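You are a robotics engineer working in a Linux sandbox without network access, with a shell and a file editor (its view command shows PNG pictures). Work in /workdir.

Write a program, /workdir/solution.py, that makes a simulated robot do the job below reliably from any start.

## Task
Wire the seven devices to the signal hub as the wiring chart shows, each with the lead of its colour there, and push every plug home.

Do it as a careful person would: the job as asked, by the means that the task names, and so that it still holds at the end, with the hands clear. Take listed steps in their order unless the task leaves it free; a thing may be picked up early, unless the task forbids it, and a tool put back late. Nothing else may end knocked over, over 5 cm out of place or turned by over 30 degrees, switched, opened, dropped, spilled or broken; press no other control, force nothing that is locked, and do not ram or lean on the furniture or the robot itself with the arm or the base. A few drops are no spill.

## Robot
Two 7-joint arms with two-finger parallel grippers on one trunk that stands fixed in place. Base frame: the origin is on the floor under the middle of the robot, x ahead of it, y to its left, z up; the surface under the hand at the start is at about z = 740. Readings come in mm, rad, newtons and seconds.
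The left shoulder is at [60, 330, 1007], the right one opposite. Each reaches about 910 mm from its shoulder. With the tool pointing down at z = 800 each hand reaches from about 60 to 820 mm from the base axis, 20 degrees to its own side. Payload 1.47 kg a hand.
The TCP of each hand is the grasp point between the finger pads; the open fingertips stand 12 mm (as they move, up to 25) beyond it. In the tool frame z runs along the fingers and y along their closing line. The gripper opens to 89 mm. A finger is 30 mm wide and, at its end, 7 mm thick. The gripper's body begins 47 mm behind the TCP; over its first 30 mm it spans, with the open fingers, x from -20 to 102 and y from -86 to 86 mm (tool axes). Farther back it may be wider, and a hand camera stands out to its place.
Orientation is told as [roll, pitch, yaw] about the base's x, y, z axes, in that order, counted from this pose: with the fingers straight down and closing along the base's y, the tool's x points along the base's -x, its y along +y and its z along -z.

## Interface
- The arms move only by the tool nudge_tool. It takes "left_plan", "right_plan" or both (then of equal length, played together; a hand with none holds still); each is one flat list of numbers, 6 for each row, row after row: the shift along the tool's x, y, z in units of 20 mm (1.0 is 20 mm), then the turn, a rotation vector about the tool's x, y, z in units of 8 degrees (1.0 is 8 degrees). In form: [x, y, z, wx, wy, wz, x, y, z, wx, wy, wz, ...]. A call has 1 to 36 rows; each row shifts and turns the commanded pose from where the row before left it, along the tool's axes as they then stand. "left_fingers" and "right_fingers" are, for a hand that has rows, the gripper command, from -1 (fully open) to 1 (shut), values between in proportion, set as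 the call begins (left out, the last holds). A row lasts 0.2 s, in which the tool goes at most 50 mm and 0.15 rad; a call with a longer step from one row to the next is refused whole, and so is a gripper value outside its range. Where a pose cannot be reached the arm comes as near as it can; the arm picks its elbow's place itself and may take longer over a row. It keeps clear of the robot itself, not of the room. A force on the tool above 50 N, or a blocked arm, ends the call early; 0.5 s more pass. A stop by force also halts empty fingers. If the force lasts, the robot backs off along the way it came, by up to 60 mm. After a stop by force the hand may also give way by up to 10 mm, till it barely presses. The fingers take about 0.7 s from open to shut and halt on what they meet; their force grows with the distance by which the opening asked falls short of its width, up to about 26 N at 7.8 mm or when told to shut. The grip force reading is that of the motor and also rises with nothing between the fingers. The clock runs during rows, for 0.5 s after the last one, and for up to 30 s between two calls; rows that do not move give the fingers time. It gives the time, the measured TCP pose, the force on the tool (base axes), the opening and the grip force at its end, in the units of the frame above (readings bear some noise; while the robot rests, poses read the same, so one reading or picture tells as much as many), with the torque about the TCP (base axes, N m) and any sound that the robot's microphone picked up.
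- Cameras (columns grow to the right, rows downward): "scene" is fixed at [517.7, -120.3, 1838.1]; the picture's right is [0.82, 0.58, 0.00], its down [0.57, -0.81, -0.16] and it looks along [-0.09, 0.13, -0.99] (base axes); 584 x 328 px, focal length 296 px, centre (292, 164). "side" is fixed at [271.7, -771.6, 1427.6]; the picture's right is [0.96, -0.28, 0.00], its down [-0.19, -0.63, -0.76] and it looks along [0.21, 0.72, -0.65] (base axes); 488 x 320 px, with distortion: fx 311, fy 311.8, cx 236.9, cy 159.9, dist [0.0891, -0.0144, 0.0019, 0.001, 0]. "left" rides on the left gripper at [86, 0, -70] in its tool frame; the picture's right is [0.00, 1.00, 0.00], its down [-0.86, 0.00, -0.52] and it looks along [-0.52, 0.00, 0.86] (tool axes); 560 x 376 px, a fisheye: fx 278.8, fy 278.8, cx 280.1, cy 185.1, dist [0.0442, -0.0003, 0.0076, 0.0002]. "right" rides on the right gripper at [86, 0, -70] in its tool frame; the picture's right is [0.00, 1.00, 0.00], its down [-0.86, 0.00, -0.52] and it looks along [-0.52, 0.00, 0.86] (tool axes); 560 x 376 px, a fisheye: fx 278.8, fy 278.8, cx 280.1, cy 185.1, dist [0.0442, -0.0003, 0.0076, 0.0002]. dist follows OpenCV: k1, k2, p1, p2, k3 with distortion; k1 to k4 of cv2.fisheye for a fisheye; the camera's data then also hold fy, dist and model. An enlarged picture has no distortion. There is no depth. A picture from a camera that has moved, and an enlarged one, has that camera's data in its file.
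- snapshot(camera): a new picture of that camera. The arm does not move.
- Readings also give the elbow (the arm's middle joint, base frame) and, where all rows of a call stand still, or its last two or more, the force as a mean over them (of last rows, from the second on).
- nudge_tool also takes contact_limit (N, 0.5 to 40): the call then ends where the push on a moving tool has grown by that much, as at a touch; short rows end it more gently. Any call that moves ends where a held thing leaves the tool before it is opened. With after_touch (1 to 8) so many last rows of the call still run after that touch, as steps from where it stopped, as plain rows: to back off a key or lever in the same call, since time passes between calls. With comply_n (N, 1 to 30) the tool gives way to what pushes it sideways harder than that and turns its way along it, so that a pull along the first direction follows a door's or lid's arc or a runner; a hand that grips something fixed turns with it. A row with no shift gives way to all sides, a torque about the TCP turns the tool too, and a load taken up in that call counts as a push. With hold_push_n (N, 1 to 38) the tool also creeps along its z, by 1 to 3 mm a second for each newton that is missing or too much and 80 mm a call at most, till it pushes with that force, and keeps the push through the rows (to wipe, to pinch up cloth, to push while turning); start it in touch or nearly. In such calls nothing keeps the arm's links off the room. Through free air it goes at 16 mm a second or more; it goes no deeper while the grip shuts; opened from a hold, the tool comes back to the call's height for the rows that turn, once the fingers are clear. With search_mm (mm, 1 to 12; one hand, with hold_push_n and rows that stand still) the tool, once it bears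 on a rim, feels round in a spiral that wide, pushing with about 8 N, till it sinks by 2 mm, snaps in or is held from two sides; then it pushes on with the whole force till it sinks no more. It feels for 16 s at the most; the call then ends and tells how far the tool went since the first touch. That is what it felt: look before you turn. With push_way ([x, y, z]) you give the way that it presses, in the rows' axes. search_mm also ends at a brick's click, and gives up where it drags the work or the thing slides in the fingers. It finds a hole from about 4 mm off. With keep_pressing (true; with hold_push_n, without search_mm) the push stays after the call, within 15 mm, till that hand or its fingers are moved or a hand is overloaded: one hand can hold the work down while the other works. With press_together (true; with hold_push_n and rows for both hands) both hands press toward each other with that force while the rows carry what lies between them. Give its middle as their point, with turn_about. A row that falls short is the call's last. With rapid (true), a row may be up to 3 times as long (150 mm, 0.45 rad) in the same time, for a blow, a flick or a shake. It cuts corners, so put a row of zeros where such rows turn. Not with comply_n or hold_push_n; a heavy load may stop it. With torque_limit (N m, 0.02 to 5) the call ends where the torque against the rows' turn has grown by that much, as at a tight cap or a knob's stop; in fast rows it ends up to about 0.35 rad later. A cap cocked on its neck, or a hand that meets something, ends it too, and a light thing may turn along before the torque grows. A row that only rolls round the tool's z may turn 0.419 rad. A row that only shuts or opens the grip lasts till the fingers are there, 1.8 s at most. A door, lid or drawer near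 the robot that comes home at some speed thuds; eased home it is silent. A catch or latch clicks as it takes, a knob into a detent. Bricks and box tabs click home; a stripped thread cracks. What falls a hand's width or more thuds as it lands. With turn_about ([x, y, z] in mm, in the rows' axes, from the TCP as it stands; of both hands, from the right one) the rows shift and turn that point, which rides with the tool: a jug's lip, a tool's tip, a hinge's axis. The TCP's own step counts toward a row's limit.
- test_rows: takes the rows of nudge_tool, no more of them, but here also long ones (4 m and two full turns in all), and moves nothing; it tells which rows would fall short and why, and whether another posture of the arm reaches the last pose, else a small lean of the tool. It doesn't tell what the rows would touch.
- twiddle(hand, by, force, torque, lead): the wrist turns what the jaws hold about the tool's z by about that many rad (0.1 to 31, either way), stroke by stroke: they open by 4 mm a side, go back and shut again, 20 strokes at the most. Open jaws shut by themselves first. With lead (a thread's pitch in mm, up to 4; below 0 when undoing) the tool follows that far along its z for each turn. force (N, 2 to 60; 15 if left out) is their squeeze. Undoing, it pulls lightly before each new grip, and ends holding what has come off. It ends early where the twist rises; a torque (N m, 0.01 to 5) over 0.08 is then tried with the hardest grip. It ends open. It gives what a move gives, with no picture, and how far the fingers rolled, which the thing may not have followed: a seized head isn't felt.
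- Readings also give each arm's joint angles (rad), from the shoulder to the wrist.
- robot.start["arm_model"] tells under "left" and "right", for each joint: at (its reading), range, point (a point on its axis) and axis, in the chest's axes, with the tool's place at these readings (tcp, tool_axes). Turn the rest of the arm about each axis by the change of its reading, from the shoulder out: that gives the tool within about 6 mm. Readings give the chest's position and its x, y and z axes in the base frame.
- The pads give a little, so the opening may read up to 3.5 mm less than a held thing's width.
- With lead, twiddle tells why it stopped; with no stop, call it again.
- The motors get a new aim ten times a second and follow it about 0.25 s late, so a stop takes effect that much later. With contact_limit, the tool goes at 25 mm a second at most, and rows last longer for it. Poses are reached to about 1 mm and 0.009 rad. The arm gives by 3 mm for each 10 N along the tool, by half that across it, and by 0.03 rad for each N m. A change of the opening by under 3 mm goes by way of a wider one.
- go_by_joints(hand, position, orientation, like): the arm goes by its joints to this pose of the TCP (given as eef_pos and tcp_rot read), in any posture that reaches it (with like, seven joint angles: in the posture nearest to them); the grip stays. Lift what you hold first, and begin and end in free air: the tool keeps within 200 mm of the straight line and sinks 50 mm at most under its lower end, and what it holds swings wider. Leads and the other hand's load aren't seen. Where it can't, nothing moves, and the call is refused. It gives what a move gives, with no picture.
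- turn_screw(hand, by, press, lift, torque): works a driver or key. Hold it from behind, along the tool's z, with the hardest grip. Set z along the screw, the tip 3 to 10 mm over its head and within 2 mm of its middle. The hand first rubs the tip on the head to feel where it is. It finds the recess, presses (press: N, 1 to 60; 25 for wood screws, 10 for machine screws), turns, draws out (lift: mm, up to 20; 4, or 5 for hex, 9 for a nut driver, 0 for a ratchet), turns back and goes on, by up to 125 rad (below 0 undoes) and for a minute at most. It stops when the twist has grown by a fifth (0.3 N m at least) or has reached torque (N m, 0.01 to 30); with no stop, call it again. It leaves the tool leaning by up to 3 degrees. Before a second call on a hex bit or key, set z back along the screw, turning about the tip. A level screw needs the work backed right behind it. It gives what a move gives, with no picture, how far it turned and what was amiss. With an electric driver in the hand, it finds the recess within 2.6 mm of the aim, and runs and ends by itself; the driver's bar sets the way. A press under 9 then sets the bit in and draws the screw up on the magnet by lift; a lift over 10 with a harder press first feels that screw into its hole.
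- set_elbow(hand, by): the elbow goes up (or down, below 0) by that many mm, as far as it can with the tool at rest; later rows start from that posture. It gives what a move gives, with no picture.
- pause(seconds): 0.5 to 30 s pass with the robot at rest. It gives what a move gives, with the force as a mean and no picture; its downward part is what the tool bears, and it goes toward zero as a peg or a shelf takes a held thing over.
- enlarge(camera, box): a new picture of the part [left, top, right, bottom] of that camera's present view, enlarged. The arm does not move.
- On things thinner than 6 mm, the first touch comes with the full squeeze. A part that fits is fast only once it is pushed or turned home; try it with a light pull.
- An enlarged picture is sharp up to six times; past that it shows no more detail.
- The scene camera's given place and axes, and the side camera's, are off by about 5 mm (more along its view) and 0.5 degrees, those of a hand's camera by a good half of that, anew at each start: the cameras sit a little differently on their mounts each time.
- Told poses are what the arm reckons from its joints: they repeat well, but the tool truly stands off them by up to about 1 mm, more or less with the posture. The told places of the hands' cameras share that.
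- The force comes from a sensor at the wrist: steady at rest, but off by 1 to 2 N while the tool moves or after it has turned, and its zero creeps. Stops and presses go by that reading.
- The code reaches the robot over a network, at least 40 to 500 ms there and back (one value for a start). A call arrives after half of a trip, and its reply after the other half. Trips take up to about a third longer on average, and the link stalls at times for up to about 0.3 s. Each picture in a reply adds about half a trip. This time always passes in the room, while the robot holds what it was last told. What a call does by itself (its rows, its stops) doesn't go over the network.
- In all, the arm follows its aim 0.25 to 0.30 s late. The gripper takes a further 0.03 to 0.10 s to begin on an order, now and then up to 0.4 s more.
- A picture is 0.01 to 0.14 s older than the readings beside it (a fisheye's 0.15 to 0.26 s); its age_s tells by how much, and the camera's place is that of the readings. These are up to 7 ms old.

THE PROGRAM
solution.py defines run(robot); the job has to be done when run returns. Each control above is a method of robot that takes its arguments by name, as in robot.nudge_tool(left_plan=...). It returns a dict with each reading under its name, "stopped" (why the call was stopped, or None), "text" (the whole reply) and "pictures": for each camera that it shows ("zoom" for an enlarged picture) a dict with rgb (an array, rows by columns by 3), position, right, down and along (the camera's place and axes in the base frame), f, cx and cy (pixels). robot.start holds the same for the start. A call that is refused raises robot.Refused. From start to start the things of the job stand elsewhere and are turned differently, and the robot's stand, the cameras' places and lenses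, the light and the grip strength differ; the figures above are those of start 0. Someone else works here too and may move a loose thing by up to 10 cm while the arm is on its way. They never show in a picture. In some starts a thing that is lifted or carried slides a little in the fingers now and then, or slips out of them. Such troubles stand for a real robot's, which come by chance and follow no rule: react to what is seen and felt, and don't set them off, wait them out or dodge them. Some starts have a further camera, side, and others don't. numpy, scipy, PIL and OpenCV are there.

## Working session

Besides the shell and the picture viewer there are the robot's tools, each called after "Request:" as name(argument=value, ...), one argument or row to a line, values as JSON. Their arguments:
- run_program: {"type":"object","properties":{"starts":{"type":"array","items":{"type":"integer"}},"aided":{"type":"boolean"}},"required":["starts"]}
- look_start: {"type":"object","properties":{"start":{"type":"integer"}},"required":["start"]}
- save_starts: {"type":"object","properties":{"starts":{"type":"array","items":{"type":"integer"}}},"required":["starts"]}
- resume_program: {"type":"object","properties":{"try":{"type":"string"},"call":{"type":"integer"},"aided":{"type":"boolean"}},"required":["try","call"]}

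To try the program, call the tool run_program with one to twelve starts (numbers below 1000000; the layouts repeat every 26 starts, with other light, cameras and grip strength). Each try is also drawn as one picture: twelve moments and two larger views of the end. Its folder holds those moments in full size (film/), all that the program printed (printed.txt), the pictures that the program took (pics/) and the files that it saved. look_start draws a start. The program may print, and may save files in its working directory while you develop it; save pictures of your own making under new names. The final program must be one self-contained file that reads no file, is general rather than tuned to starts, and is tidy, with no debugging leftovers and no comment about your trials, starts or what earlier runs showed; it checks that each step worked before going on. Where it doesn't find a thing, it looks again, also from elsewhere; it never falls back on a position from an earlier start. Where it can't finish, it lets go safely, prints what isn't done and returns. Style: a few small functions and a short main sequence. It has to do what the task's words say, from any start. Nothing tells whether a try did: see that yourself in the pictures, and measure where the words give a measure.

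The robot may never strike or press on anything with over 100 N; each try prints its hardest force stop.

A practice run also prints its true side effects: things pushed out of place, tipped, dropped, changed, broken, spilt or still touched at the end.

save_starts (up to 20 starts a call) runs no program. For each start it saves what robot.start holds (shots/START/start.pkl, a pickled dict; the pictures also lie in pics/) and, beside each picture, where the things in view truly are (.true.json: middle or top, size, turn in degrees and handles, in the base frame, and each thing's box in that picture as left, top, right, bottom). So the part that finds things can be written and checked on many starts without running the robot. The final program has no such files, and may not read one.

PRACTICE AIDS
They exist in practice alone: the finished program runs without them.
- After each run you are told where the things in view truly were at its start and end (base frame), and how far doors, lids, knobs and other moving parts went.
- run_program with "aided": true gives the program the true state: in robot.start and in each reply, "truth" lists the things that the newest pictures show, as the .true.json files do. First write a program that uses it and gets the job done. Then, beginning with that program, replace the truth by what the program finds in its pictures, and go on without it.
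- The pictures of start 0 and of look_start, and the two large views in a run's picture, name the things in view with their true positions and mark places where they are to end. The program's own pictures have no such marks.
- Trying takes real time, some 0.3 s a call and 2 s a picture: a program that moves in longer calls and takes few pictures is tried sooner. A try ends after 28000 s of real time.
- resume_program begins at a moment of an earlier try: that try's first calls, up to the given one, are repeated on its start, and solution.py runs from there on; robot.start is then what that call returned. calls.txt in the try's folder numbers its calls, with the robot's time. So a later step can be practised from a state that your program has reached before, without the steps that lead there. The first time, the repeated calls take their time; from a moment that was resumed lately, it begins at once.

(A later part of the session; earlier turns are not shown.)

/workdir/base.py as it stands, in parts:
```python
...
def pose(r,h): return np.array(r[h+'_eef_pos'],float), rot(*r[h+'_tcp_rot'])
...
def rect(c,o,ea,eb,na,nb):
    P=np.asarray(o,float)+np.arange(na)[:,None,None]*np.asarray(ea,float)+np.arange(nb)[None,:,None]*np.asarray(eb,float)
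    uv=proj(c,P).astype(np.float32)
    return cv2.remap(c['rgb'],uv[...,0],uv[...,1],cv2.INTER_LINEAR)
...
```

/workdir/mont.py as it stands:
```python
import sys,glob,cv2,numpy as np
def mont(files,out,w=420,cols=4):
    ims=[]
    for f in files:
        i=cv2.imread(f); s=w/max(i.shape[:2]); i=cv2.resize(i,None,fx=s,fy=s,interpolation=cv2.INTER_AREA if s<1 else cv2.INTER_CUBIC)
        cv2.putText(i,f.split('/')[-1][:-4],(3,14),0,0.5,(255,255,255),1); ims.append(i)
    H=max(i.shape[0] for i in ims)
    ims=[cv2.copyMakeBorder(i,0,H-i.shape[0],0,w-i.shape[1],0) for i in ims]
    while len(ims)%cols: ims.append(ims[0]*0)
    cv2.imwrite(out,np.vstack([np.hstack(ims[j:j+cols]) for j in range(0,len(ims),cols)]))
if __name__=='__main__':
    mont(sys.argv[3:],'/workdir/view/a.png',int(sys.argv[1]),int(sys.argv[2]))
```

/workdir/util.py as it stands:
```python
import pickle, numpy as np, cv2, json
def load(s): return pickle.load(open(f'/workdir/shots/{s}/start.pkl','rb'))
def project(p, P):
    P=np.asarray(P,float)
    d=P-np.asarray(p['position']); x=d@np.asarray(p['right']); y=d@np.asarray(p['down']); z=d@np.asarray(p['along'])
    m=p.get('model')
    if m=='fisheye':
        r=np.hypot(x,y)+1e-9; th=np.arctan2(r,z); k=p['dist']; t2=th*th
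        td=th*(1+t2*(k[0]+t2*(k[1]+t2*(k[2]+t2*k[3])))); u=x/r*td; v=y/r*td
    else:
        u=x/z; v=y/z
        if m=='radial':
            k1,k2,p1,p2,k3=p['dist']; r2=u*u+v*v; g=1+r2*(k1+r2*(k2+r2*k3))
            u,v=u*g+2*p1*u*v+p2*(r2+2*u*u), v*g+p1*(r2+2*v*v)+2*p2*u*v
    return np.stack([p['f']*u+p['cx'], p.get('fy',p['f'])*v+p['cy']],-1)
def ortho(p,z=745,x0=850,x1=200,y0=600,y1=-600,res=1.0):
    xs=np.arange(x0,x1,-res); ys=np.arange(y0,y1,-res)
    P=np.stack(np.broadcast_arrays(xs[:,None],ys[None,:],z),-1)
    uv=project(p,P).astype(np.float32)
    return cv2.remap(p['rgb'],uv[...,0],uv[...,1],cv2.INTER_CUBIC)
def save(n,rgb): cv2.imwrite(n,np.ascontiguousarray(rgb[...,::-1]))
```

Request:
run_program(
  starts=[0,1,2,3,4,5,6,7,8,9,10,11],
)

```text
start 0: the program ran to its end; ended at 13 s after 17 calls; force stops 0; side effects: none; picture: runs/008_start0/film.png
truly, at the start (base frame, mm): white lead middle [414.0, 279.0, 743.0]; white plug middle [522.0, 368.0, 747.0], turned -61.0 degrees; white plug middle [547.0, 320.0, 747.0], turned -62.0 degrees; orange lead middle [355.0, 236.0, 744.0]; orange plug middle [500.0, 222.0, 748.0], turned -107.0 degrees; orange plug middle [473.0, 173.0, 747.0], turned -100.0 degrees; black lead middle [450.0, 39.0, 744.0]; black plug middle [550.0, 137.0, 747.0], turned -59.0 degrees; black plug middle [579.0, 92.0, 747.0], turned -56.0 degrees; yellow lead middle [434.0, 6.0, 745.0]; yellow plug middle [574.0, 10.0, 747.0], turned -93.0 degrees; yellow plug middle [564.0, -41.0, 747.0], turned -98.0 degrees; grey lead middle [375.0, -174.0, 743.0]; grey plug middle [492.0, -98.0, 747.0], turned -68.0 degrees; grey plug middle [512.0, -148.0, 747.0], turned -68.0 degrees; blue lead middle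 [458.0, -159.0, 743.0]
truly, at the end (base frame, mm): white lead middle [414.0, 279.0, 743.0]; white plug middle [522.0, 368.0, 747.0], turned -61.0 degrees; white plug middle [547.0, 320.0, 747.0], turned -62.0 degrees; orange lead middle [355.0, 236.0, 744.0]; orange plug middle [500.0, 222.0, 748.0], turned -107.0 degrees; orange plug middle [473.0, 173.0, 747.0], turned -100.0 degrees; black lead middle [450.0, 39.0, 744.0]; black plug middle [550.0, 137.0, 747.0], turned -59.0 degrees; black plug middle [579.0, 92.0, 747.0], turned -56.0 degrees; yellow lead middle [434.0, 6.0, 745.0]; yellow plug middle [574.0, 10.0, 747.0], turned -93.0 degrees; yellow plug middle [564.0, -41.0, 747.0], turned -98.0 degrees; grey lead middle [375.0, -174.0, 743.0]; grey plug middle [492.0, -98.0, 747.0], turned -68.0 degrees; grey plug middle [512.0, -148.0, 747.0], turned -68.0 degrees; blue lead middle [458.0, -159.0, 743.0]
1.1 [420.1 220.2 999.7] [ 419.7 -199.7  999.8] None
face 638
2.6 [ 403.   279.  1050.8] [ 403.5 -220.8 1050. ] None
4.7 [406.3 281.2 849. ] [ 406.5 -220.2  849.6] None
6.7 [528.4 360.6 865.8] [ 528.2 -109.7  866.9] None
10.1 [529.7 130.4 865.4] [ 528.4 -330.4  865.1] None
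12.9 [478.1  48.9 999.8] [ 437.7 -330.2 1000. ] None

start 1: the program ran to its end; ended at 22 s after 17 calls; force stops 0; side effects: none; picture: runs/008_start1/film.png
truly, at the start (base frame, mm): white lead middle [391.0, 287.0, 743.0]; white plug middle [527.0, 258.0, 747.0], turned -113.0 degrees; white plug middle [506.0, 209.0, 747.0], turned -113.0 degrees; orange lead middle [394.0, 144.0, 743.0]; orange plug middle [533.0, 136.0, 747.0], turned -104.0 degrees; orange plug middle [520.0, 84.0, 747.0], turned -104.0 degrees; black lead middle [470.0, 40.0, 743.0]; black plug middle [601.0, 93.0, 747.0], turned -89.0 degrees; black plug middle [602.0, 39.0, 747.0], turned -89.0 degrees; yellow lead middle [447.0, -109.0, 743.0]; yellow plug middle [567.0, -37.0, 747.0], turned -70.0 degrees; yellow plug middle [585.0, -88.0, 747.0], turned -70.0 degrees; grey lead middle [425.0, -225.0, 744.0]; grey plug middle [542.0, -148.0, 747.0], turned -71.0 degrees; grey plug middle [562.0, -198.0, 748.0], turned -69.0 degrees; blue lead middle [429.0, -250.0, 745.0]
truly, at the end (base frame, mm): white lead middle [391.0, 287.0, 743.0]; white plug middle [527.0, 258.0, 747.0], turned -113.0 degrees; white plug middle [506.0, 209.0, 747.0], turned -113.0 degrees; orange lead middle [394.0, 144.0, 743.0]; orange plug middle [533.0, 136.0, 747.0], turned -104.0 degrees; orange plug middle [520.0, 84.0, 747.0], turned -104.0 degrees; black lead middle [470.0, 40.0, 743.0]; black plug middle [601.0, 93.0, 747.0], turned -89.0 degrees; black plug middle [602.0, 39.0, 747.0], turned -89.0 degrees; yellow lead middle [447.0, -109.0, 743.0]; yellow plug middle [567.0, -37.0, 747.0], turned -70.0 degrees; yellow plug middle [585.0, -88.0, 747.0], turned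 -70.0 degrees; grey lead middle [425.0, -225.0, 744.0]; grey plug middle [542.0, -148.0, 747.0], turned -71.0 degrees; grey plug middle [562.0, -198.0, 748.0], turned -69.0 degrees; blue lead middle [429.0, -250.0, 745.0]
1.6 [419.8 219.8 999.5] [ 420.2 -199.6 1000.2] None
face 687
4.5 [ 451.8  280.  1051.5] [ 452.2 -220.8 1050.1] None
8.3 [455.7 281.5 849.4] [ 456.4 -219.9  850.3] None
12.3 [577.  359.6 865. ] [ 577.  -109.5  866.5] None
16.8 [577.  131.3 866.7] [ 577.3 -330.2  866.1] None
20.9 [527.3  48.1 999. ] [ 487.2 -329.4  999.4] None

start 2: the program ran to its end; ended at 13 s after 17 calls; force stops 0; side effects: none; picture: runs/008_start2/film.png
truly, at the start (base frame, mm): white lead middle [540.0, 362.0, 745.0]; white plug middle [652.0, 445.0, 747.0], turned -68.0 degrees; white plug middle [676.0, 397.0, 747.0], turned -66.0 degrees; orange lead middle [528.0, 347.0, 744.0]; orange plug middle [666.0, 324.0, 748.0], turned -109.0 degrees; orange plug middle [647.0, 274.0, 747.0], turned -108.0 degrees; black lead middle [534.0, 188.0, 743.0]; black plug middle [667.0, 232.0, 747.0], turned -83.0 degrees; black plug middle [673.0, 178.0, 747.0], turned -83.0 degrees; yellow lead middle [529.0, 86.0, 743.0]; yellow plug middle [669.0, 83.0, 747.0], turned -102.0 degrees; yellow plug middle [657.0, 30.0, 747.0], turned -102.0 degrees; grey lead middle [502.0, -59.0, 744.0]; grey plug middle [638.0, -27.0, 747.0], turned -82.0 degrees; grey plug middle [639.0, -81.0, 747.0], turned -95.0 degrees; blue lead middle [462.0, -114.0, 744.0]
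truly, at the end (base frame, mm): white lead middle [540.0, 362.0, 745.0]; white plug middle [652.0, 445.0, 747.0], turned -68.0 degrees; white plug middle [676.0, 397.0, 747.0], turned -66.0 degrees; orange lead middle [528.0, 347.0, 744.0]; orange plug middle [666.0, 324.0, 748.0], turned -109.0 degrees; orange plug middle [647.0, 274.0, 747.0], turned -108.0 degrees; black lead middle [534.0, 188.0, 743.0]; black plug middle [667.0, 232.0, 747.0], turned -83.0 degrees; black plug middle [673.0, 178.0, 747.0], turned -83.0 degrees; yellow lead middle [529.0, 86.0, 743.0]; yellow plug middle [669.0, 83.0, 747.0], turned -102.0 degrees; yellow plug middle [657.0, 30.0, 747.0], turned -102.0 degrees; grey lead middle [502.0, -59.0, 744.0]; grey plug middle [638.0, -27.0, 747.0], turned -82.0 degrees; grey plug middle [639.0, -81.0, 747.0], turned -95.0 degrees; blue lead middle [462.0, -114.0, 744.0]
1.4 [419.4 219.5 999.9] [ 419.6 -199.4 1000.4] None
face 732
3.3 [ 497.9  280.  1050.6] [ 496.8 -220.  1049.7] None
5.4 [502.4 280.2 849.9] [ 502.4 -220.5  850.6] None
7.1 [621.8 360.  866.1] [ 621.7 -110.6  865.8] None
9.4 [623.2 131.8 865.8] [ 622.1 -329.2  866.5] None
13.2 [571.4  49.9 998.9] [ 533.2 -329.   999.5] None

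start 3: the program ran to its end; ended at 10 s after 17 calls; force stops 0; side effects: none; picture: runs/008_start3/film.png
truly, at the start (base frame, mm): white lead middle [350.0, 254.0, 743.0]; white plug middle [488.0, 278.0, 747.0], turned -91.0 degrees; white plug middle [486.0, 224.0, 747.0], turned -91.0 degrees; orange lead middle [409.0, 153.0, 743.0]; orange plug middle [548.0, 156.0, 747.0], turned -100.0 degrees; orange plug middle [539.0, 103.0, 747.0], turned -100.0 degrees; black lead middle [426.0, 54.0, 743.0]; black plug middle [566.0, 53.0, 747.0], turned -101.0 degrees; black plug middle [555.0, 0.0, 747.0], turned -101.0 degrees; yellow lead middle [406.0, -123.0, 745.0]; yellow plug middle [524.0, -46.0, 747.0], turned -66.0 degrees; yellow plug middle [542.0, -94.0, 747.0], turned -72.0 degrees; grey lead middle [413.0, -165.0, 744.0]; grey plug middle [552.0, -170.0, 747.0], turned -101.0 degrees; grey plug middle [540.0, -222.0, 747.0], turned -104.0 degrees; blue lead middle [388.0, -340.0, 743.0]
truly, at the end (base frame, mm): white lead middle [350.0, 254.0, 743.0]; white plug middle [488.0, 278.0, 747.0], turned -91.0 degrees; white plug middle [486.0, 224.0, 747.0], turned -91.0 degrees; orange lead middle [409.0, 153.0, 743.0]; orange plug middle [548.0, 156.0, 747.0], turned -100.0 degrees; orange plug middle [539.0, 103.0, 747.0], turned -100.0 degrees; black lead middle [426.0, 54.0, 743.0]; black plug middle [566.0, 53.0, 747.0], turned -101.0 degrees; black plug middle [555.0, 0.0, 747.0], turned -101.0 degrees; yellow lead middle [406.0, -123.0, 745.0]; yellow plug middle [524.0, -46.0, 747.0], turned -66.0 degrees; yellow plug middle [542.0, -94.0, 747.0], turned -72.0 degrees; grey lead middle [413.0, -165.0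, 744.0]; grey plug middle [552.0, -170.0, 747.0], turned -101.0 degrees; grey plug middle [540.0, -222.0, 747.0], turned -104.0 degrees; blue lead middle [388.0, -340.0, 743.0]
1.4 [ 419.3  219.2 1000. ] [ 419.8 -200.2 1000.2] None
face 629
2.7 [ 394.3  280.2 1050. ] [ 395.  -220.1 1050. ] None
4.6 [398.4 281.4 849.7] [ 398.6 -221.2  850.3] None
6.3 [519.2 359.2 866.6] [ 518.4 -108.8  866.6] None
8.5 [518.7 129.8 863.8] [ 519.3 -330.2  865.3] None
10.3 [ 469.5   49.2 1002.5] [ 429.2 -329.5 1000.7] None

start 4: the program ran to its end; ended at 16 s after 17 calls; force stops 0; side effects: none; picture: runs/008_start4/film.png
truly, at the start (base frame, mm): white lead middle [417.0, 356.0, 743.0]; white plug middle [555.0, 376.0, 747.0], turned -93.0 degrees; white plug middle [553.0, 322.0, 747.0], turned -93.0 degrees; orange lead middle [412.0, 241.0, 743.0]; orange plug middle [551.0, 228.0, 747.0], turned -107.0 degrees; orange plug middle [536.0, 176.0, 747.0], turned -107.0 degrees; black lead middle [421.0, 149.0, 743.0]; black plug middle [559.0, 130.0, 747.0], turned -109.0 degrees; black plug middle [542.0, 79.0, 747.0], turned -109.0 degrees; yellow lead middle [385.0, 38.0, 743.0]; yellow plug middle [524.0, 31.0, 747.0], turned -104.0 degrees; yellow plug middle [512.0, -21.0, 747.0], turned -104.0 degrees; grey lead middle [442.0, -106.0, 743.0]; grey plug middle [581.0, -89.0, 747.0], turned -94.0 degrees; grey plug middle [577.0, -142.0, 747.0], turned -94.0 degrees; blue lead middle [358.0, -235.0, 743.0]
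truly, at the end (base frame, mm): white lead middle [417.0, 356.0, 743.0]; white plug middle [555.0, 376.0, 747.0], turned -93.0 degrees; white plug middle [553.0, 322.0, 747.0], turned -93.0 degrees; orange lead middle [412.0, 241.0, 743.0]; orange plug middle [551.0, 228.0, 747.0], turned -107.0 degrees; orange plug middle [536.0, 176.0, 747.0], turned -107.0 degrees; black lead middle [421.0, 149.0, 743.0]; black plug middle [559.0, 130.0, 747.0], turned -109.0 degrees; black plug middle [542.0, 79.0, 747.0], turned -109.0 degrees; yellow lead middle [385.0, 38.0, 743.0]; yellow plug middle [524.0, 31.0, 747.0], turned -104.0 degrees; yellow plug middle [512.0, -21.0, 747.0], turned -104.0 degrees; grey lead middle [442.0, -106.0, 743.0]; grey plug middle [581.0, -89.0, 747.0], turned -94.0 degrees; grey plug middle [577.0, -142.0, 747.0], turned -94.0 degrees; blue lead middle [358.0, -235.0, 743.0]
1.7 [419.9 219.3 999.6] [ 420.4 -200.5 1000.5] None
face 631
3.6 [ 396.7  280.4 1050.5] [ 395.7 -220.1 1049.6] None
6.1 [399.1 280.7 849.8] [ 400.1 -220.1  850.5] None
8.5 [521.9 359.2 866.9] [ 521.1 -110.1  866.3] None
12.4 [521.1 130.9 865.6] [ 521.8 -329.4  866.2] None
15.5 [470.1  49.1 999.8] [ 430.1 -330.9  999.8] None

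start 5: the program ran to its end; ended at 12 s after 17 calls; force stops 0; side effects: none; picture: runs/008_start5/film.png
truly, at the start (base frame, mm): white lead middle [435.0, 247.0, 743.0]; white plug middle [552.0, 323.0, 747.0], turned -68.0 degrees; white plug middle [573.0, 273.0, 747.0], turned -68.0 degrees; orange lead middle [359.0, 140.0, 745.0]; orange plug middle [486.0, 197.0, 747.0], turned -78.0 degrees; orange plug middle [498.0, 145.0, 747.0], turned -78.0 degrees; black lead middle [403.0, 116.0, 743.0]; black plug middle [542.0, 92.0, 747.0], turned -114.0 degrees; black plug middle [521.0, 42.0, 747.0], turned -108.0 degrees; yellow lead middle [434.0, 7.0, 743.0]; yellow plug middle [572.0, -12.0, 747.0], turned -109.0 degrees; yellow plug middle [554.0, -63.0, 747.0], turned -109.0 degrees; grey lead middle [415.0, -106.0, 743.0]; grey plug middle [555.0, -111.0, 747.0], turned -103.0 degrees; grey plug middle [542.0, -164.0, 747.0], turned -103.0 degrees; blue lead middle [339.0, -272.0, 743.0]
truly, at the end (base frame, mm): white lead middle [435.0, 247.0, 743.0]; white plug middle [552.0, 323.0, 747.0], turned -68.0 degrees; white plug middle [573.0, 273.0, 747.0], turned -68.0 degrees; orange lead middle [359.0, 140.0, 745.0]; orange plug middle [486.0, 197.0, 747.0], turned -78.0 degrees; orange plug middle [498.0, 145.0, 747.0], turned -78.0 degrees; black lead middle [403.0, 116.0, 743.0]; black plug middle [542.0, 92.0, 747.0], turned -114.0 degrees; black plug middle [521.0, 42.0, 747.0], turned -108.0 degrees; yellow lead middle [434.0, 7.0, 743.0]; yellow plug middle [572.0, -12.0, 747.0], turned -109.0 degrees; yellow plug middle [554.0, -63.0, 747.0], turned -109.0 degrees; grey lead middle [415.0, -106.0, 743.0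]; grey plug middle [555.0, -111.0, 747.0], turned -103.0 degrees; grey plug middle [542.0, -164.0, 747.0], turned -103.0 degrees; blue lead middle [339.0, -272.0, 743.0]
1.4 [419.7 220.  999.1] [ 420.2 -200.4 1000.6] None
face 635
2.7 [ 400.1  280.1 1051.1] [ 399.7 -220.  1049.2] None
4.5 [404.5 281.2 849.5] [ 404.5 -219.5  850.2] None
6.9 [524.9 360.  866.4] [ 525.6 -110.8  867. ] None
9.2 [525.5 130.3 867.2] [ 524.1 -330.2  865. ] None
11.6 [ 475.1   50.6 1000.5] [ 435.9 -328.3 1000.1] None

start 6: the program ran to its end; ended at 14 s after 17 calls; force stops 0; side effects: none; picture: runs/008_start6/film.png
truly, at the start (base frame, mm): white lead middle [355.0, 332.0, 743.0]; white plug middle [493.0, 352.0, 747.0], turned -93.0 degrees; white plug middle [490.0, 298.0, 747.0], turned -93.0 degrees; orange lead middle [402.0, 236.0, 743.0]; orange plug middle [538.0, 264.0, 747.0], turned -90.0 degrees; orange plug middle [539.0, 210.0, 747.0], turned -90.0 degrees; black lead middle [363.0, 109.0, 743.0]; black plug middle [502.0, 130.0, 747.0], turned -93.0 degrees; black plug middle [499.0, 76.0, 748.0], turned -92.0 degrees; yellow lead middle [400.0, 66.0, 744.0]; yellow plug middle [539.0, 28.0, 747.0], turned -115.0 degrees; yellow plug middle [506.0, -17.0, 747.0], turned -113.0 degrees; grey lead middle [426.0, -127.0, 743.0]; grey plug middle [559.0, -84.0, 747.0], turned -83.0 degrees; grey plug middle [566.0, -138.0, 747.0], turned -83.0 degrees; blue lead middle [414.0, -205.0, 743.0]
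truly, at the end (base frame, mm): white lead middle [355.0, 332.0, 743.0]; white plug middle [493.0, 352.0, 747.0], turned -93.0 degrees; white plug middle [490.0, 298.0, 747.0], turned -93.0 degrees; orange lead middle [402.0, 236.0, 743.0]; orange plug middle [538.0, 264.0, 747.0], turned -90.0 degrees; orange plug middle [539.0, 210.0, 747.0], turned -90.0 degrees; black lead middle [363.0, 109.0, 743.0]; black plug middle [502.0, 130.0, 747.0], turned -93.0 degrees; black plug middle [499.0, 76.0, 748.0], turned -92.0 degrees; yellow lead middle [400.0, 66.0, 744.0]; yellow plug middle [539.0, 28.0, 747.0], turned -115.0 degrees; yellow plug middle [506.0, -17.0, 747.0], turned -113.0 degrees; grey lead middle [426.0, -127.0, 743.0]; grey plug middle [559.0, -84.0, 747.0], turned -83.0 degrees; grey plug middle [566.0, -138.0, 747.0], turned -83.0 degrees; blue lead middle [414.0, -205.0, 743.0]
1.3 [ 419.1  219.7 1000.6] [ 420.  -199.8  999.7] None
face 635
3.0 [ 400.6  279.7 1048.8] [ 400.5 -221.  1049.2] None
5.2 [404.5 279.9 850.3] [ 404.4 -220.5  851.9] None
7.7 [525.1 360.6 866.3] [ 525.7 -109.9  865.7] None
11.0 [525.3 130.7 866.2] [ 524.9 -329.5  866.4] None
13.2 [474.   50.5 999.7] [ 435.3 -329.6 1000.3] None

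start 7: the program ran to its end; ended at 13 s after 17 calls; force stops 0; side effects: none; picture: runs/008_start7/film.png
truly, at the start (base frame, mm): white lead middle [284.0, 307.0, 743.0]; white plug middle [411.0, 366.0, 747.0], turned -76.0 degrees; white plug middle [424.0, 314.0, 747.0], turned -76.0 degrees; orange lead middle [372.0, 230.0, 745.0]; orange plug middle [490.0, 296.0, 747.0], turned -78.0 degrees; orange plug middle [514.0, 246.0, 747.0], turned -81.0 degrees; black lead middle [374.0, 203.0, 744.0]; black plug middle [512.0, 189.0, 748.0], turned -104.0 degrees; black plug middle [499.0, 137.0, 747.0], turned -107.0 degrees; yellow lead middle [396.0, -25.0, 743.0]; yellow plug middle [510.0, 55.0, 747.0], turned -66.0 degrees; yellow plug middle [532.0, 5.0, 747.0], turned -66.0 degrees; grey lead middle [362.0, -141.0, 743.0]; grey plug middle [482.0, -71.0, 747.0], turned -71.0 degrees; grey plug middle [500.0, -122.0, 747.0], turned -71.0 degrees; blue lead middle [304.0, -240.0, 744.0]
truly, at the end (base frame, mm): white lead middle [284.0, 307.0, 743.0]; white plug middle [411.0, 366.0, 747.0], turned -76.0 degrees; white plug middle [424.0, 314.0, 747.0], turned -76.0 degrees; orange lead middle [372.0, 230.0, 745.0]; orange plug middle [490.0, 296.0, 747.0], turned -78.0 degrees; orange plug middle [514.0, 246.0, 747.0], turned -81.0 degrees; black lead middle [374.0, 203.0, 744.0]; black plug middle [512.0, 189.0, 748.0], turned -104.0 degrees; black plug middle [499.0, 137.0, 747.0], turned -107.0 degrees; yellow lead middle [396.0, -25.0, 743.0]; yellow plug middle [510.0, 55.0, 747.0], turned -66.0 degrees; yellow plug middle [532.0, 5.0, 747.0], turned -66.0 degrees; grey lead middle [362.0, -141.0, 743.0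]; grey plug middle [482.0, -71.0, 747.0], turned -71.0 degrees; grey plug middle [500.0, -122.0, 747.0], turned -71.0 degrees; blue lead middle [304.0, -240.0, 744.0]
1.1 [ 420.1  220.2 1000.1] [ 419.6 -200.1 1001. ] None
face 583
2.7 [ 348.7  280.4 1051.4] [ 348.4 -220.6 1048.9] None
4.7 [351.1 280.2 849.4] [ 352.  -219.8  849.8] None
7.3 [473.1 360.9 866.5] [ 473.6 -111.   867.1] None
10.3 [473.7 130.5 864.8] [ 474.6 -328.2  866.1] None
12.9 [423.   49.9 999.4] [ 383.  -329.4 1000.1] None

start 8: the program ran to its end; ended at 14 s after 17 calls; force stops 0; side effects: none; picture: runs/008_start8/film.png
truly, at the start (base frame, mm): white lead middle [452.0, 301.0, 743.0]; white plug middle [592.0, 303.0, 747.0], turned -101.0 degrees; white plug middle [582.0, 250.0, 747.0], turned -101.0 degrees; orange lead middle [409.0, 150.0, 743.0]; orange plug middle [546.0, 173.0, 747.0], turned -91.0 degrees; orange plug middle [545.0, 119.0, 747.0], turned -91.0 degrees; black lead middle [423.0, 39.0, 743.0]; black plug middle [563.0, 48.0, 747.0], turned -97.0 degrees; black plug middle [556.0, -5.0, 747.0], turned -97.0 degrees; yellow lead middle [458.0, -78.0, 743.0]; yellow plug middle [595.0, -51.0, 747.0], turned -90.0 degrees; yellow plug middle [595.0, -105.0, 747.0], turned -90.0 degrees; grey lead middle [470.0, -178.0, 743.0]; grey plug middle [607.0, -149.0, 747.0], turned -89.0 degrees; grey plug middle [608.0, -203.0, 747.0], turned -89.0 degrees; blue lead middle [443.0, -316.0, 743.0]
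truly, at the end (base frame, mm): white lead middle [452.0, 301.0, 743.0]; white plug middle [592.0, 303.0, 747.0], turned -101.0 degrees; white plug middle [582.0, 250.0, 747.0], turned -101.0 degrees; orange lead middle [409.0, 150.0, 743.0]; orange plug middle [546.0, 173.0, 747.0], turned -91.0 degrees; orange plug middle [545.0, 119.0, 747.0], turned -91.0 degrees; black lead middle [423.0, 39.0, 743.0]; black plug middle [563.0, 48.0, 747.0], turned -97.0 degrees; black plug middle [556.0, -5.0, 747.0], turned -97.0 degrees; yellow lead middle [458.0, -78.0, 743.0]; yellow plug middle [595.0, -51.0, 747.0], turned -90.0 degrees; yellow plug middle [595.0, -105.0, 747.0], turned -90.0 degrees; grey lead middle [470.0, -178.0, 743.0]; grey plug middle [607.0, -149.0, 747.0], turned -89.0 degrees; grey plug middle [608.0, -203.0, 747.0], turned -89.0 degrees; blue lead middle [443.0, -316.0, 743.0]
2.2 [ 420.6  219.7 1000.7] [ 419.8 -200.6  999.8] None
face 690
3.6 [ 454.7  279.9 1049.4] [ 455.2 -219.7 1050.3] None
5.5 [459.8 280.5 850.2] [ 459.9 -220.   850.1] None
8.7 [579.4 359.5 865.6] [ 580.3 -110.1  865.4] None
11.5 [580.4 130.7 865.6] [ 580.4 -329.2  866.3] None
14.0 [530.4  51.6 998.8] [ 489.7 -330.8 1000.2] None

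start 9: the program ran to its end; ended at 13 s after 17 calls; force stops 0; side effects: none; picture: runs/008_start9/film.png
truly, at the start (base frame, mm): white lead middle [339.0, 220.0, 743.0]; white plug middle [470.0, 270.0, 747.0], turned -81.0 degrees; white plug middle [478.0, 216.0, 748.0], turned -78.0 degrees; orange lead middle [428.0, 170.0, 743.0]; orange plug middle [567.0, 173.0, 747.0], turned -100.0 degrees; orange plug middle [558.0, 120.0, 747.0], turned -100.0 degrees; black lead middle [385.0, 62.0, 743.0]; black plug middle [524.0, 47.0, 747.0], turned -107.0 degrees; black plug middle [508.0, -4.0, 747.0], turned -107.0 degrees; yellow lead middle [417.0, -55.0, 743.0]; yellow plug middle [557.0, -59.0, 747.0], turned -98.0 degrees; yellow plug middle [543.0, -113.0, 747.0], turned -106.0 degrees; grey lead middle [410.0, -142.0, 743.0]; grey plug middle [549.0, -156.0, 747.0], turned -102.0 degrees; grey plug middle [534.0, -208.0, 747.0], turned -111.0 degrees; blue lead middle [398.0, -381.0, 744.0]
truly, at the end (base frame, mm): white lead middle [339.0, 220.0, 743.0]; white plug middle [470.0, 270.0, 747.0], turned -81.0 degrees; white plug middle [478.0, 216.0, 748.0], turned -78.0 degrees; orange lead middle [428.0, 170.0, 743.0]; orange plug middle [567.0, 173.0, 747.0], turned -100.0 degrees; orange plug middle [558.0, 120.0, 747.0], turned -100.0 degrees; black lead middle [385.0, 62.0, 743.0]; black plug middle [524.0, 47.0, 747.0], turned -107.0 degrees; black plug middle [508.0, -4.0, 747.0], turned -107.0 degrees; yellow lead middle [417.0, -55.0, 743.0]; yellow plug middle [557.0, -59.0, 747.0], turned -98.0 degrees; yellow plug middle [543.0, -113.0, 747.0], turned -106.0 degrees; grey lead middle [410.0, -142.0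, 743.0]; grey plug middle [549.0, -156.0, 747.0], turned -102.0 degrees; grey plug middle [534.0, -208.0, 747.0], turned -111.0 degrees; blue lead middle [398.0, -381.0, 744.0]
1.4 [420.2 220.1 999.5] [ 419.8 -200.5 1000. ] None
face 631
3.2 [ 395.9  279.7 1050.5] [ 396.3 -219.7 1049.8] None
5.4 [401.2 280.6 850.1] [ 401.6 -221.3  850.1] None
7.4 [521.1 360.3 866.7] [ 520.7 -109.5  867.2] None
10.4 [520.5 130.4 865.5] [ 521.8 -330.3  864.7] None
13.2 [471.9  49.7 999.7] [ 431.3 -329.8 1000.1] None

start 10: the program ran to its end; ended at 14 s after 17 calls; force stops 0; side effects: none; picture: runs/008_start10/film.png
truly, at the start (base frame, mm): white lead middle [434.0, 385.0, 743.0]; white plug middle [569.0, 350.0, 747.0], turned -115.0 degrees; white plug middle [546.0, 302.0, 747.0], turned -115.0 degrees; orange lead middle [483.0, 259.0, 743.0]; orange plug middle [621.0, 281.0, 747.0], turned -92.0 degrees; orange plug middle [619.0, 227.0, 747.0], turned -92.0 degrees; black lead middle [422.0, 95.0, 744.0]; black plug middle [557.0, 143.0, 747.0], turned -81.0 degrees; black plug middle [558.0, 89.0, 747.0], turned -83.0 degrees; yellow lead middle [468.0, 34.0, 744.0]; yellow plug middle [606.0, 33.0, 747.0], turned -102.0 degrees; yellow plug middle [602.0, 0.0, 747.0], turned -94.0 degrees; grey lead middle [444.0, -48.0, 743.0]; grey plug middle [574.0, -49.0, 747.0], turned -109.0 degrees; grey plug middle [580.0, -107.0, 747.0], turned -100.0 degrees; blue lead middle [442.0, -138.0, 743.0]
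truly, at the end (base frame, mm): white lead middle [434.0, 385.0, 743.0]; white plug middle [569.0, 350.0, 747.0], turned -115.0 degrees; white plug middle [546.0, 302.0, 747.0], turned -115.0 degrees; orange lead middle [483.0, 259.0, 743.0]; orange plug middle [621.0, 281.0, 747.0], turned -92.0 degrees; orange plug middle [619.0, 227.0, 747.0], turned -92.0 degrees; black lead middle [422.0, 95.0, 744.0]; black plug middle [557.0, 143.0, 747.0], turned -81.0 degrees; black plug middle [558.0, 89.0, 747.0], turned -83.0 degrees; yellow lead middle [468.0, 34.0, 744.0]; yellow plug middle [606.0, 33.0, 747.0], turned -102.0 degrees; yellow plug middle [602.0, 0.0, 747.0], turned -94.0 degrees; grey lead middle [444.0, -48.0, 743.0]; grey plug middle [574.0, -49.0, 747.0], turned -109.0 degrees; grey plug middle [580.0, -107.0, 747.0], turned -100.0 degrees; blue lead middle [442.0, -138.0, 743.0]
1.3 [420.  220.1 999.8] [ 419.2 -200.   999.6] None
face 688
3.0 [ 452.4  279.5 1050.8] [ 453.6 -219.8 1050.8] None
5.4 [457.3 280.5 849. ] [ 456.7 -220.7  849.6] None
7.4 [577.5 360.5 866.1] [ 577.8 -108.9  866.4] None
9.9 [577.8 130.5 865.7] [ 577.7 -330.3  865.3] None
13.3 [527.7  50.5 999.3] [ 489.1 -330.1 1000.8] None

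start 11: the program ran to its end; ended at 19 s after 17 calls; force stops 0; side effects: none; picture: runs/008_start11/film.png
truly, at the start (base frame, mm): white lead middle [473.0, 351.0, 744.0]; white plug middle [577.0, 445.0, 747.0], turned -59.0 degrees; white plug middle [605.0, 398.0, 748.0], turned -59.0 degrees; orange lead middle [531.0, 328.0, 743.0]; orange plug middle [671.0, 334.0, 747.0], turned -98.0 degrees; orange plug middle [663.0, 281.0, 747.0], turned -98.0 degrees; black lead middle [510.0, 199.0, 743.0]; black plug middle [650.0, 203.0, 747.0], turned -100.0 degrees; black plug middle [641.0, 150.0, 747.0], turned -100.0 degrees; yellow lead middle [539.0, 101.0, 743.0]; yellow plug middle [679.0, 96.0, 747.0], turned -103.0 degrees; yellow plug middle [666.0, 43.0, 747.0], turned -103.0 degrees; grey lead middle [453.0, -29.0, 743.0]; grey plug middle [588.0, 6.0, 747.0], turned -87.0 degrees; grey plug middle [591.0, -48.0, 747.0], turned -87.0 degrees; blue lead middle [473.0, -215.0, 743.0]
truly, at the end (base frame, mm): white lead middle [473.0, 351.0, 744.0]; white plug middle [577.0, 445.0, 747.0], turned -59.0 degrees; white plug middle [605.0, 398.0, 748.0], turned -59.0 degrees; orange lead middle [531.0, 328.0, 743.0]; orange plug middle [671.0, 334.0, 747.0], turned -98.0 degrees; orange plug middle [663.0, 281.0, 747.0], turned -98.0 degrees; black lead middle [510.0, 199.0, 743.0]; black plug middle [650.0, 203.0, 747.0], turned -100.0 degrees; black plug middle [641.0, 150.0, 747.0], turned -100.0 degrees; yellow lead middle [539.0, 101.0, 743.0]; yellow plug middle [679.0, 96.0, 747.0], turned -103.0 degrees; yellow plug middle [666.0, 43.0, 747.0], turned -103.0 degrees; grey lead middle [453.0, -29.0, 743.0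]; grey plug middle [588.0, 6.0, 747.0], turned -87.0 degrees; grey plug middle [591.0, -48.0, 747.0], turned -87.0 degrees; blue lead middle [473.0, -215.0, 743.0]
1.6 [ 419.8  219.1 1000.2] [ 419.8 -200.2  998.9] None
face 735
4.0 [ 500.1  280.7 1049.9] [ 500.1 -219.5 1051.7] None
7.0 [504.8 280.1 849.6] [ 504.  -220.8  850. ] None
10.3 [625.5 360.1 866.3] [ 625.1 -110.7  866.4] None
14.1 [625.2 131.1 866.2] [ 625.9 -328.5  865.3] None
18.5 [ 573.9   50.3 1000.6] [ 535.4 -329.2  999.4] None
```

```bash
cd /workdir; ls runs; grep face runs/*/printed.txt; ls runs/008*; python3 mont.py 420 4 runs/010*/pics/*zoom.png
```

```text
003_start0
004_start0
005_start0
006_start0
007_start2
008_start0
008_start1
008_start10
008_start11
008_start2
008_start3
008_start4
008_start5
008_start6
008_start7
008_start8
008_start9
runs/008_start0/printed.txt:face 638
runs/008_start1/printed.txt:face 687
runs/008_start10/printed.txt:face 688
runs/008_start11/printed.txt:face 735
runs/008_start2/printed.txt:face 732
runs/008_start3/printed.txt:face 629
runs/008_start4/printed.txt:face 631
runs/008_start5/printed.txt:face 635
runs/008_start6/printed.txt:face 635
runs/008_start7/printed.txt:face 583
runs/008_start8/printed.txt:face 690
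runs/008_start9/printed.txt:face 631
runs/008_start0:
calls.txt
film
film.png
pics
printed.txt
solution.py
survey.pkl

runs/008_start1:
calls.txt
film
film.png
pics
printed.txt
solution.py
survey.pkl

runs/008_start10:
calls.txt
film
film.png
pics
printed.txt
solution.py
survey.pkl

runs/008_start11:
calls.txt
film
film.png
pics
printed.txt
solution.py
survey.pkl

runs/008_start2:
calls.txt
film
film.png
pics
printed.txt
solution.py
survey.pkl

runs/008_start3:
calls.txt
film
film.png
pics
printed.txt
solution.py
survey.pkl

runs/008_start4:
calls.txt
film
film.png
pics
printed.txt
solution.py
survey.pkl

runs/008_start5:
calls.txt
film
film.png
pics
printed.txt
solution.py
survey.pkl

runs/008_start6:
calls.txt
film
film.png
pics
printed.txt
solution.py
survey.pkl

runs/008_start7:
calls.txt
film
film.png
pics
printed.txt
solution.py
survey.pkl

runs/008_start8:
calls.txt
film
film.png
pics
printed.txt
solution.py
survey.pkl

runs/008_start9:
calls.txt
film
film.png
pics
printed.txt
solution.py
survey.pkl[ WARN:0@0.022] global loadsave.cpp:275 findDecoder imread_('runs/010*/pics/*zoom.png'): can't open/read file: check file path/integrity
Traceback (most recent call last):
  File "/workdir/mont.py", line 12, in <module>
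    mont(sys.argv[3:],'/workdir/view/a.png',int(sys.argv[1]),int(sys.argv[2]))
    ~~~~^^^^^^^^^^^^^^^^^^^^^^^^^^^^^^^^^^^^^^^^^^^^^^^^^^^^^^^^^^^^^^^^^^^^^^
  File "/workdir/mont.py", line 5, in mont
    i=cv2.imread(f); s=w/max(i.shape[:2]); i=cv2.resize(i,None,fx=s,fy=s,interpolation=cv2.INTER_AREA if s<1 else cv2.INTER_CUBIC)
                             ^^^^^^^
AttributeError: 'NoneType' object has no attribute 'shape'
```

View /workdir/view/a.png

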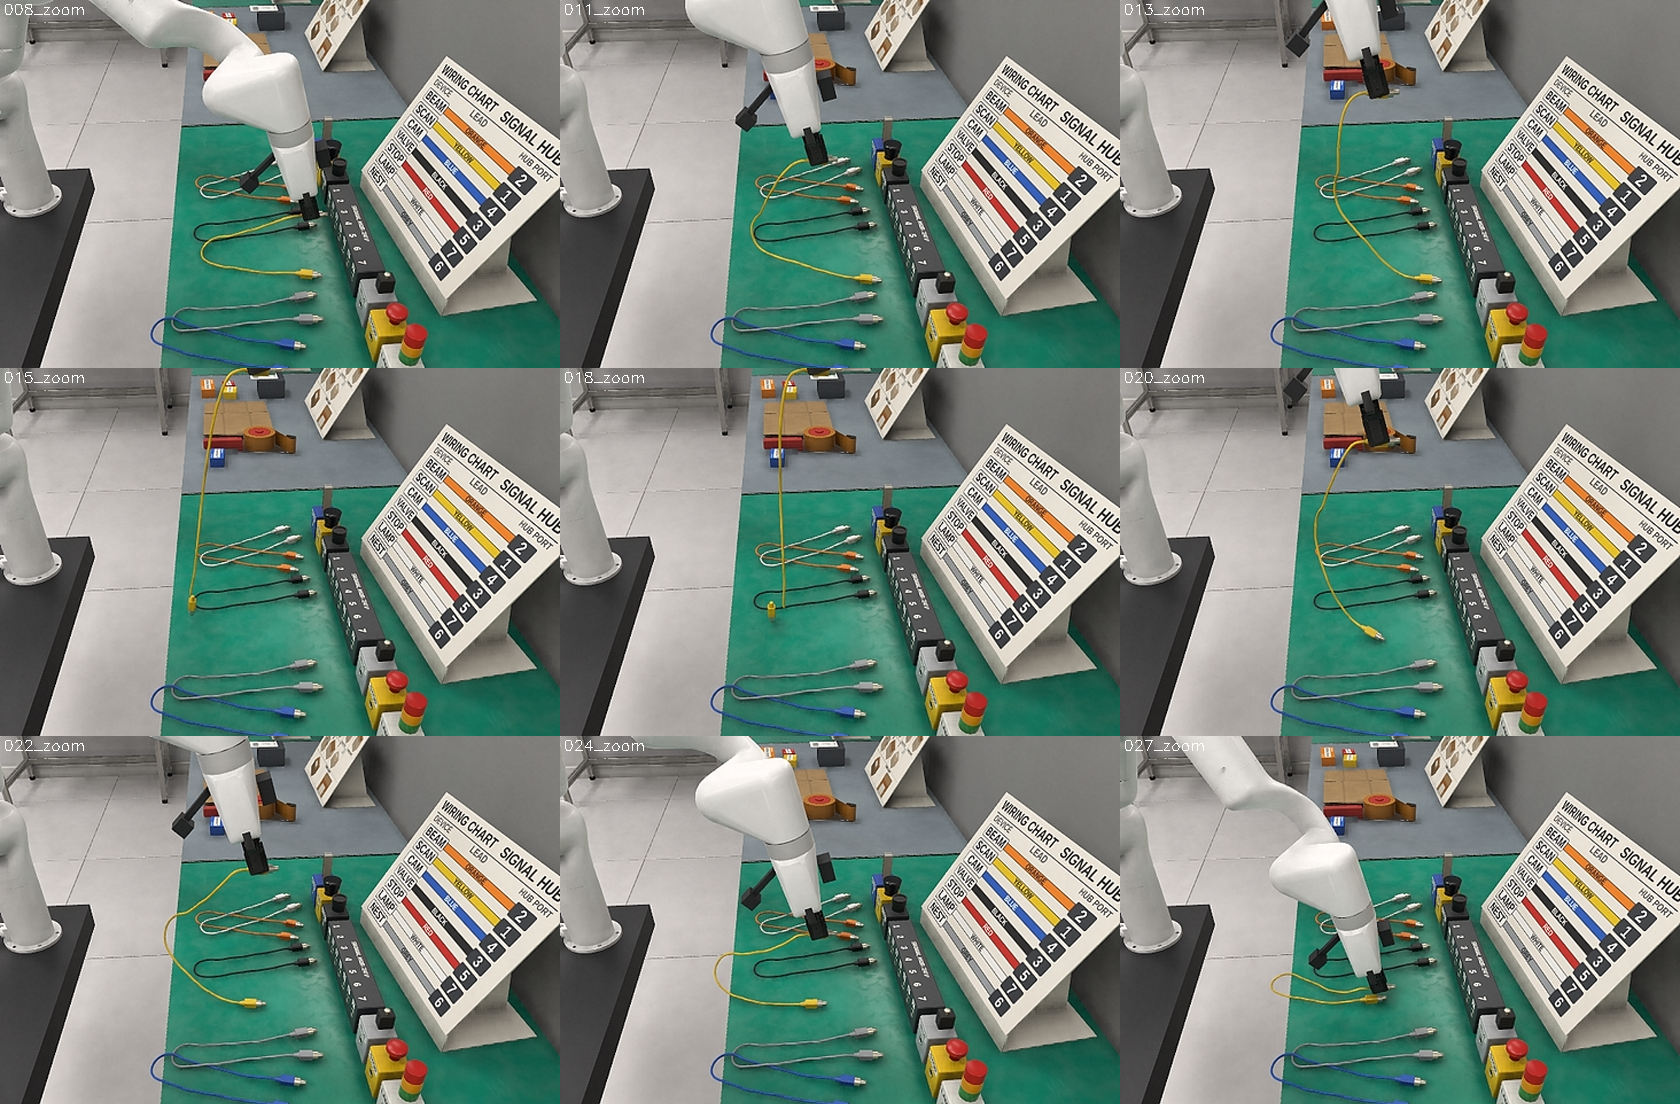

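```bash
cd /workdir; python3 mont.py 400 4 runs/008_start2/pics/*zoom.png
```

```text
(no output)
```

View /workdir/view/a.png

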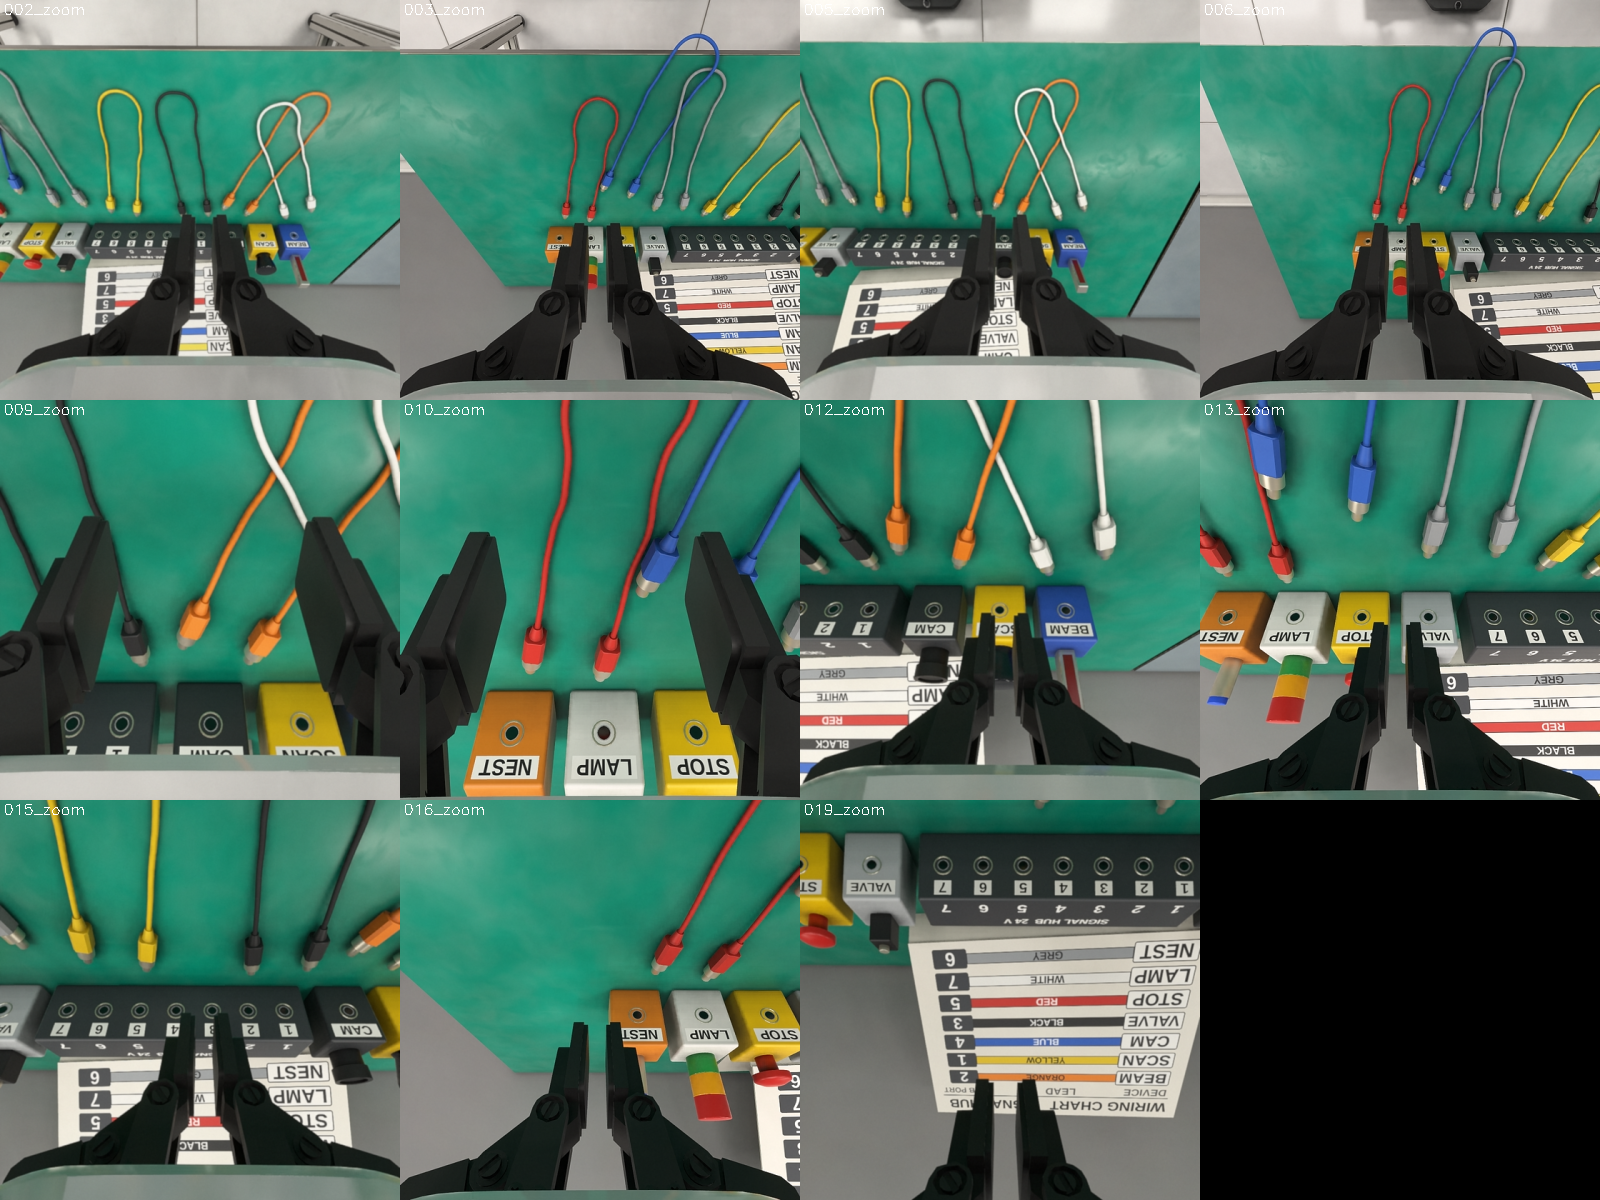

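```bash
cd /workdir; cat > sv.py <<'EOF'
from base import *
from util import save
def S(s): return pickle.load(open(f'/workdir/runs/008_start{s}/survey.pkl','rb'))
EOF
python3 -c "
from sv import *
ims=[]
for s in (0,4):
  D=S(s)
  for h in ('left','right'):
    c=D['fing_'+h]; p,R=pose(c['state'],h)
    print(c['state'][h+'_opening'],(c['position']-p)@R,c['along']@R,c['f'],c['cx'],c['cy'])
    # rectify on the near face of the fingers, tool x=15
    o=p+R@np.array([15,-60,35.]); im=rect(c,o,-R[:,2]/6,R[:,1]/6,360,720)
    im=(255*(im/255.)**0.6).astype(np.uint8)
    for k in range(0,720,60): im[:6,k]=255
    for k in range(30,360,60): im[k,:6]=255
    ims.append(im)
save('view/a.png',np.vstack([np.hstack(ims[:2]),np.hstack(ims[2:])]))
"
```

```text
59.7 [ 86.15242603   0.85134288 -70.26673968] [-5.17285570e-01  3.20838926e-04  8.55836583e-01] 525.5 280.1 106.5
60.4 [ 85.31966928   0.3909296  -69.69082586] [-0.5199345   0.00196259  0.85419374] 525.5 280.1 106.5
60.4 [ 85.73464486  -0.6        -70.13123891] [-0.5186156   0.0018      0.85496715] 525.5 280.1 106.5
60.0 [ 87.03743986  -0.88161913 -69.42252379] [-0.51991908  0.00366233  0.85425424] 525.5 280.1 106.5
```

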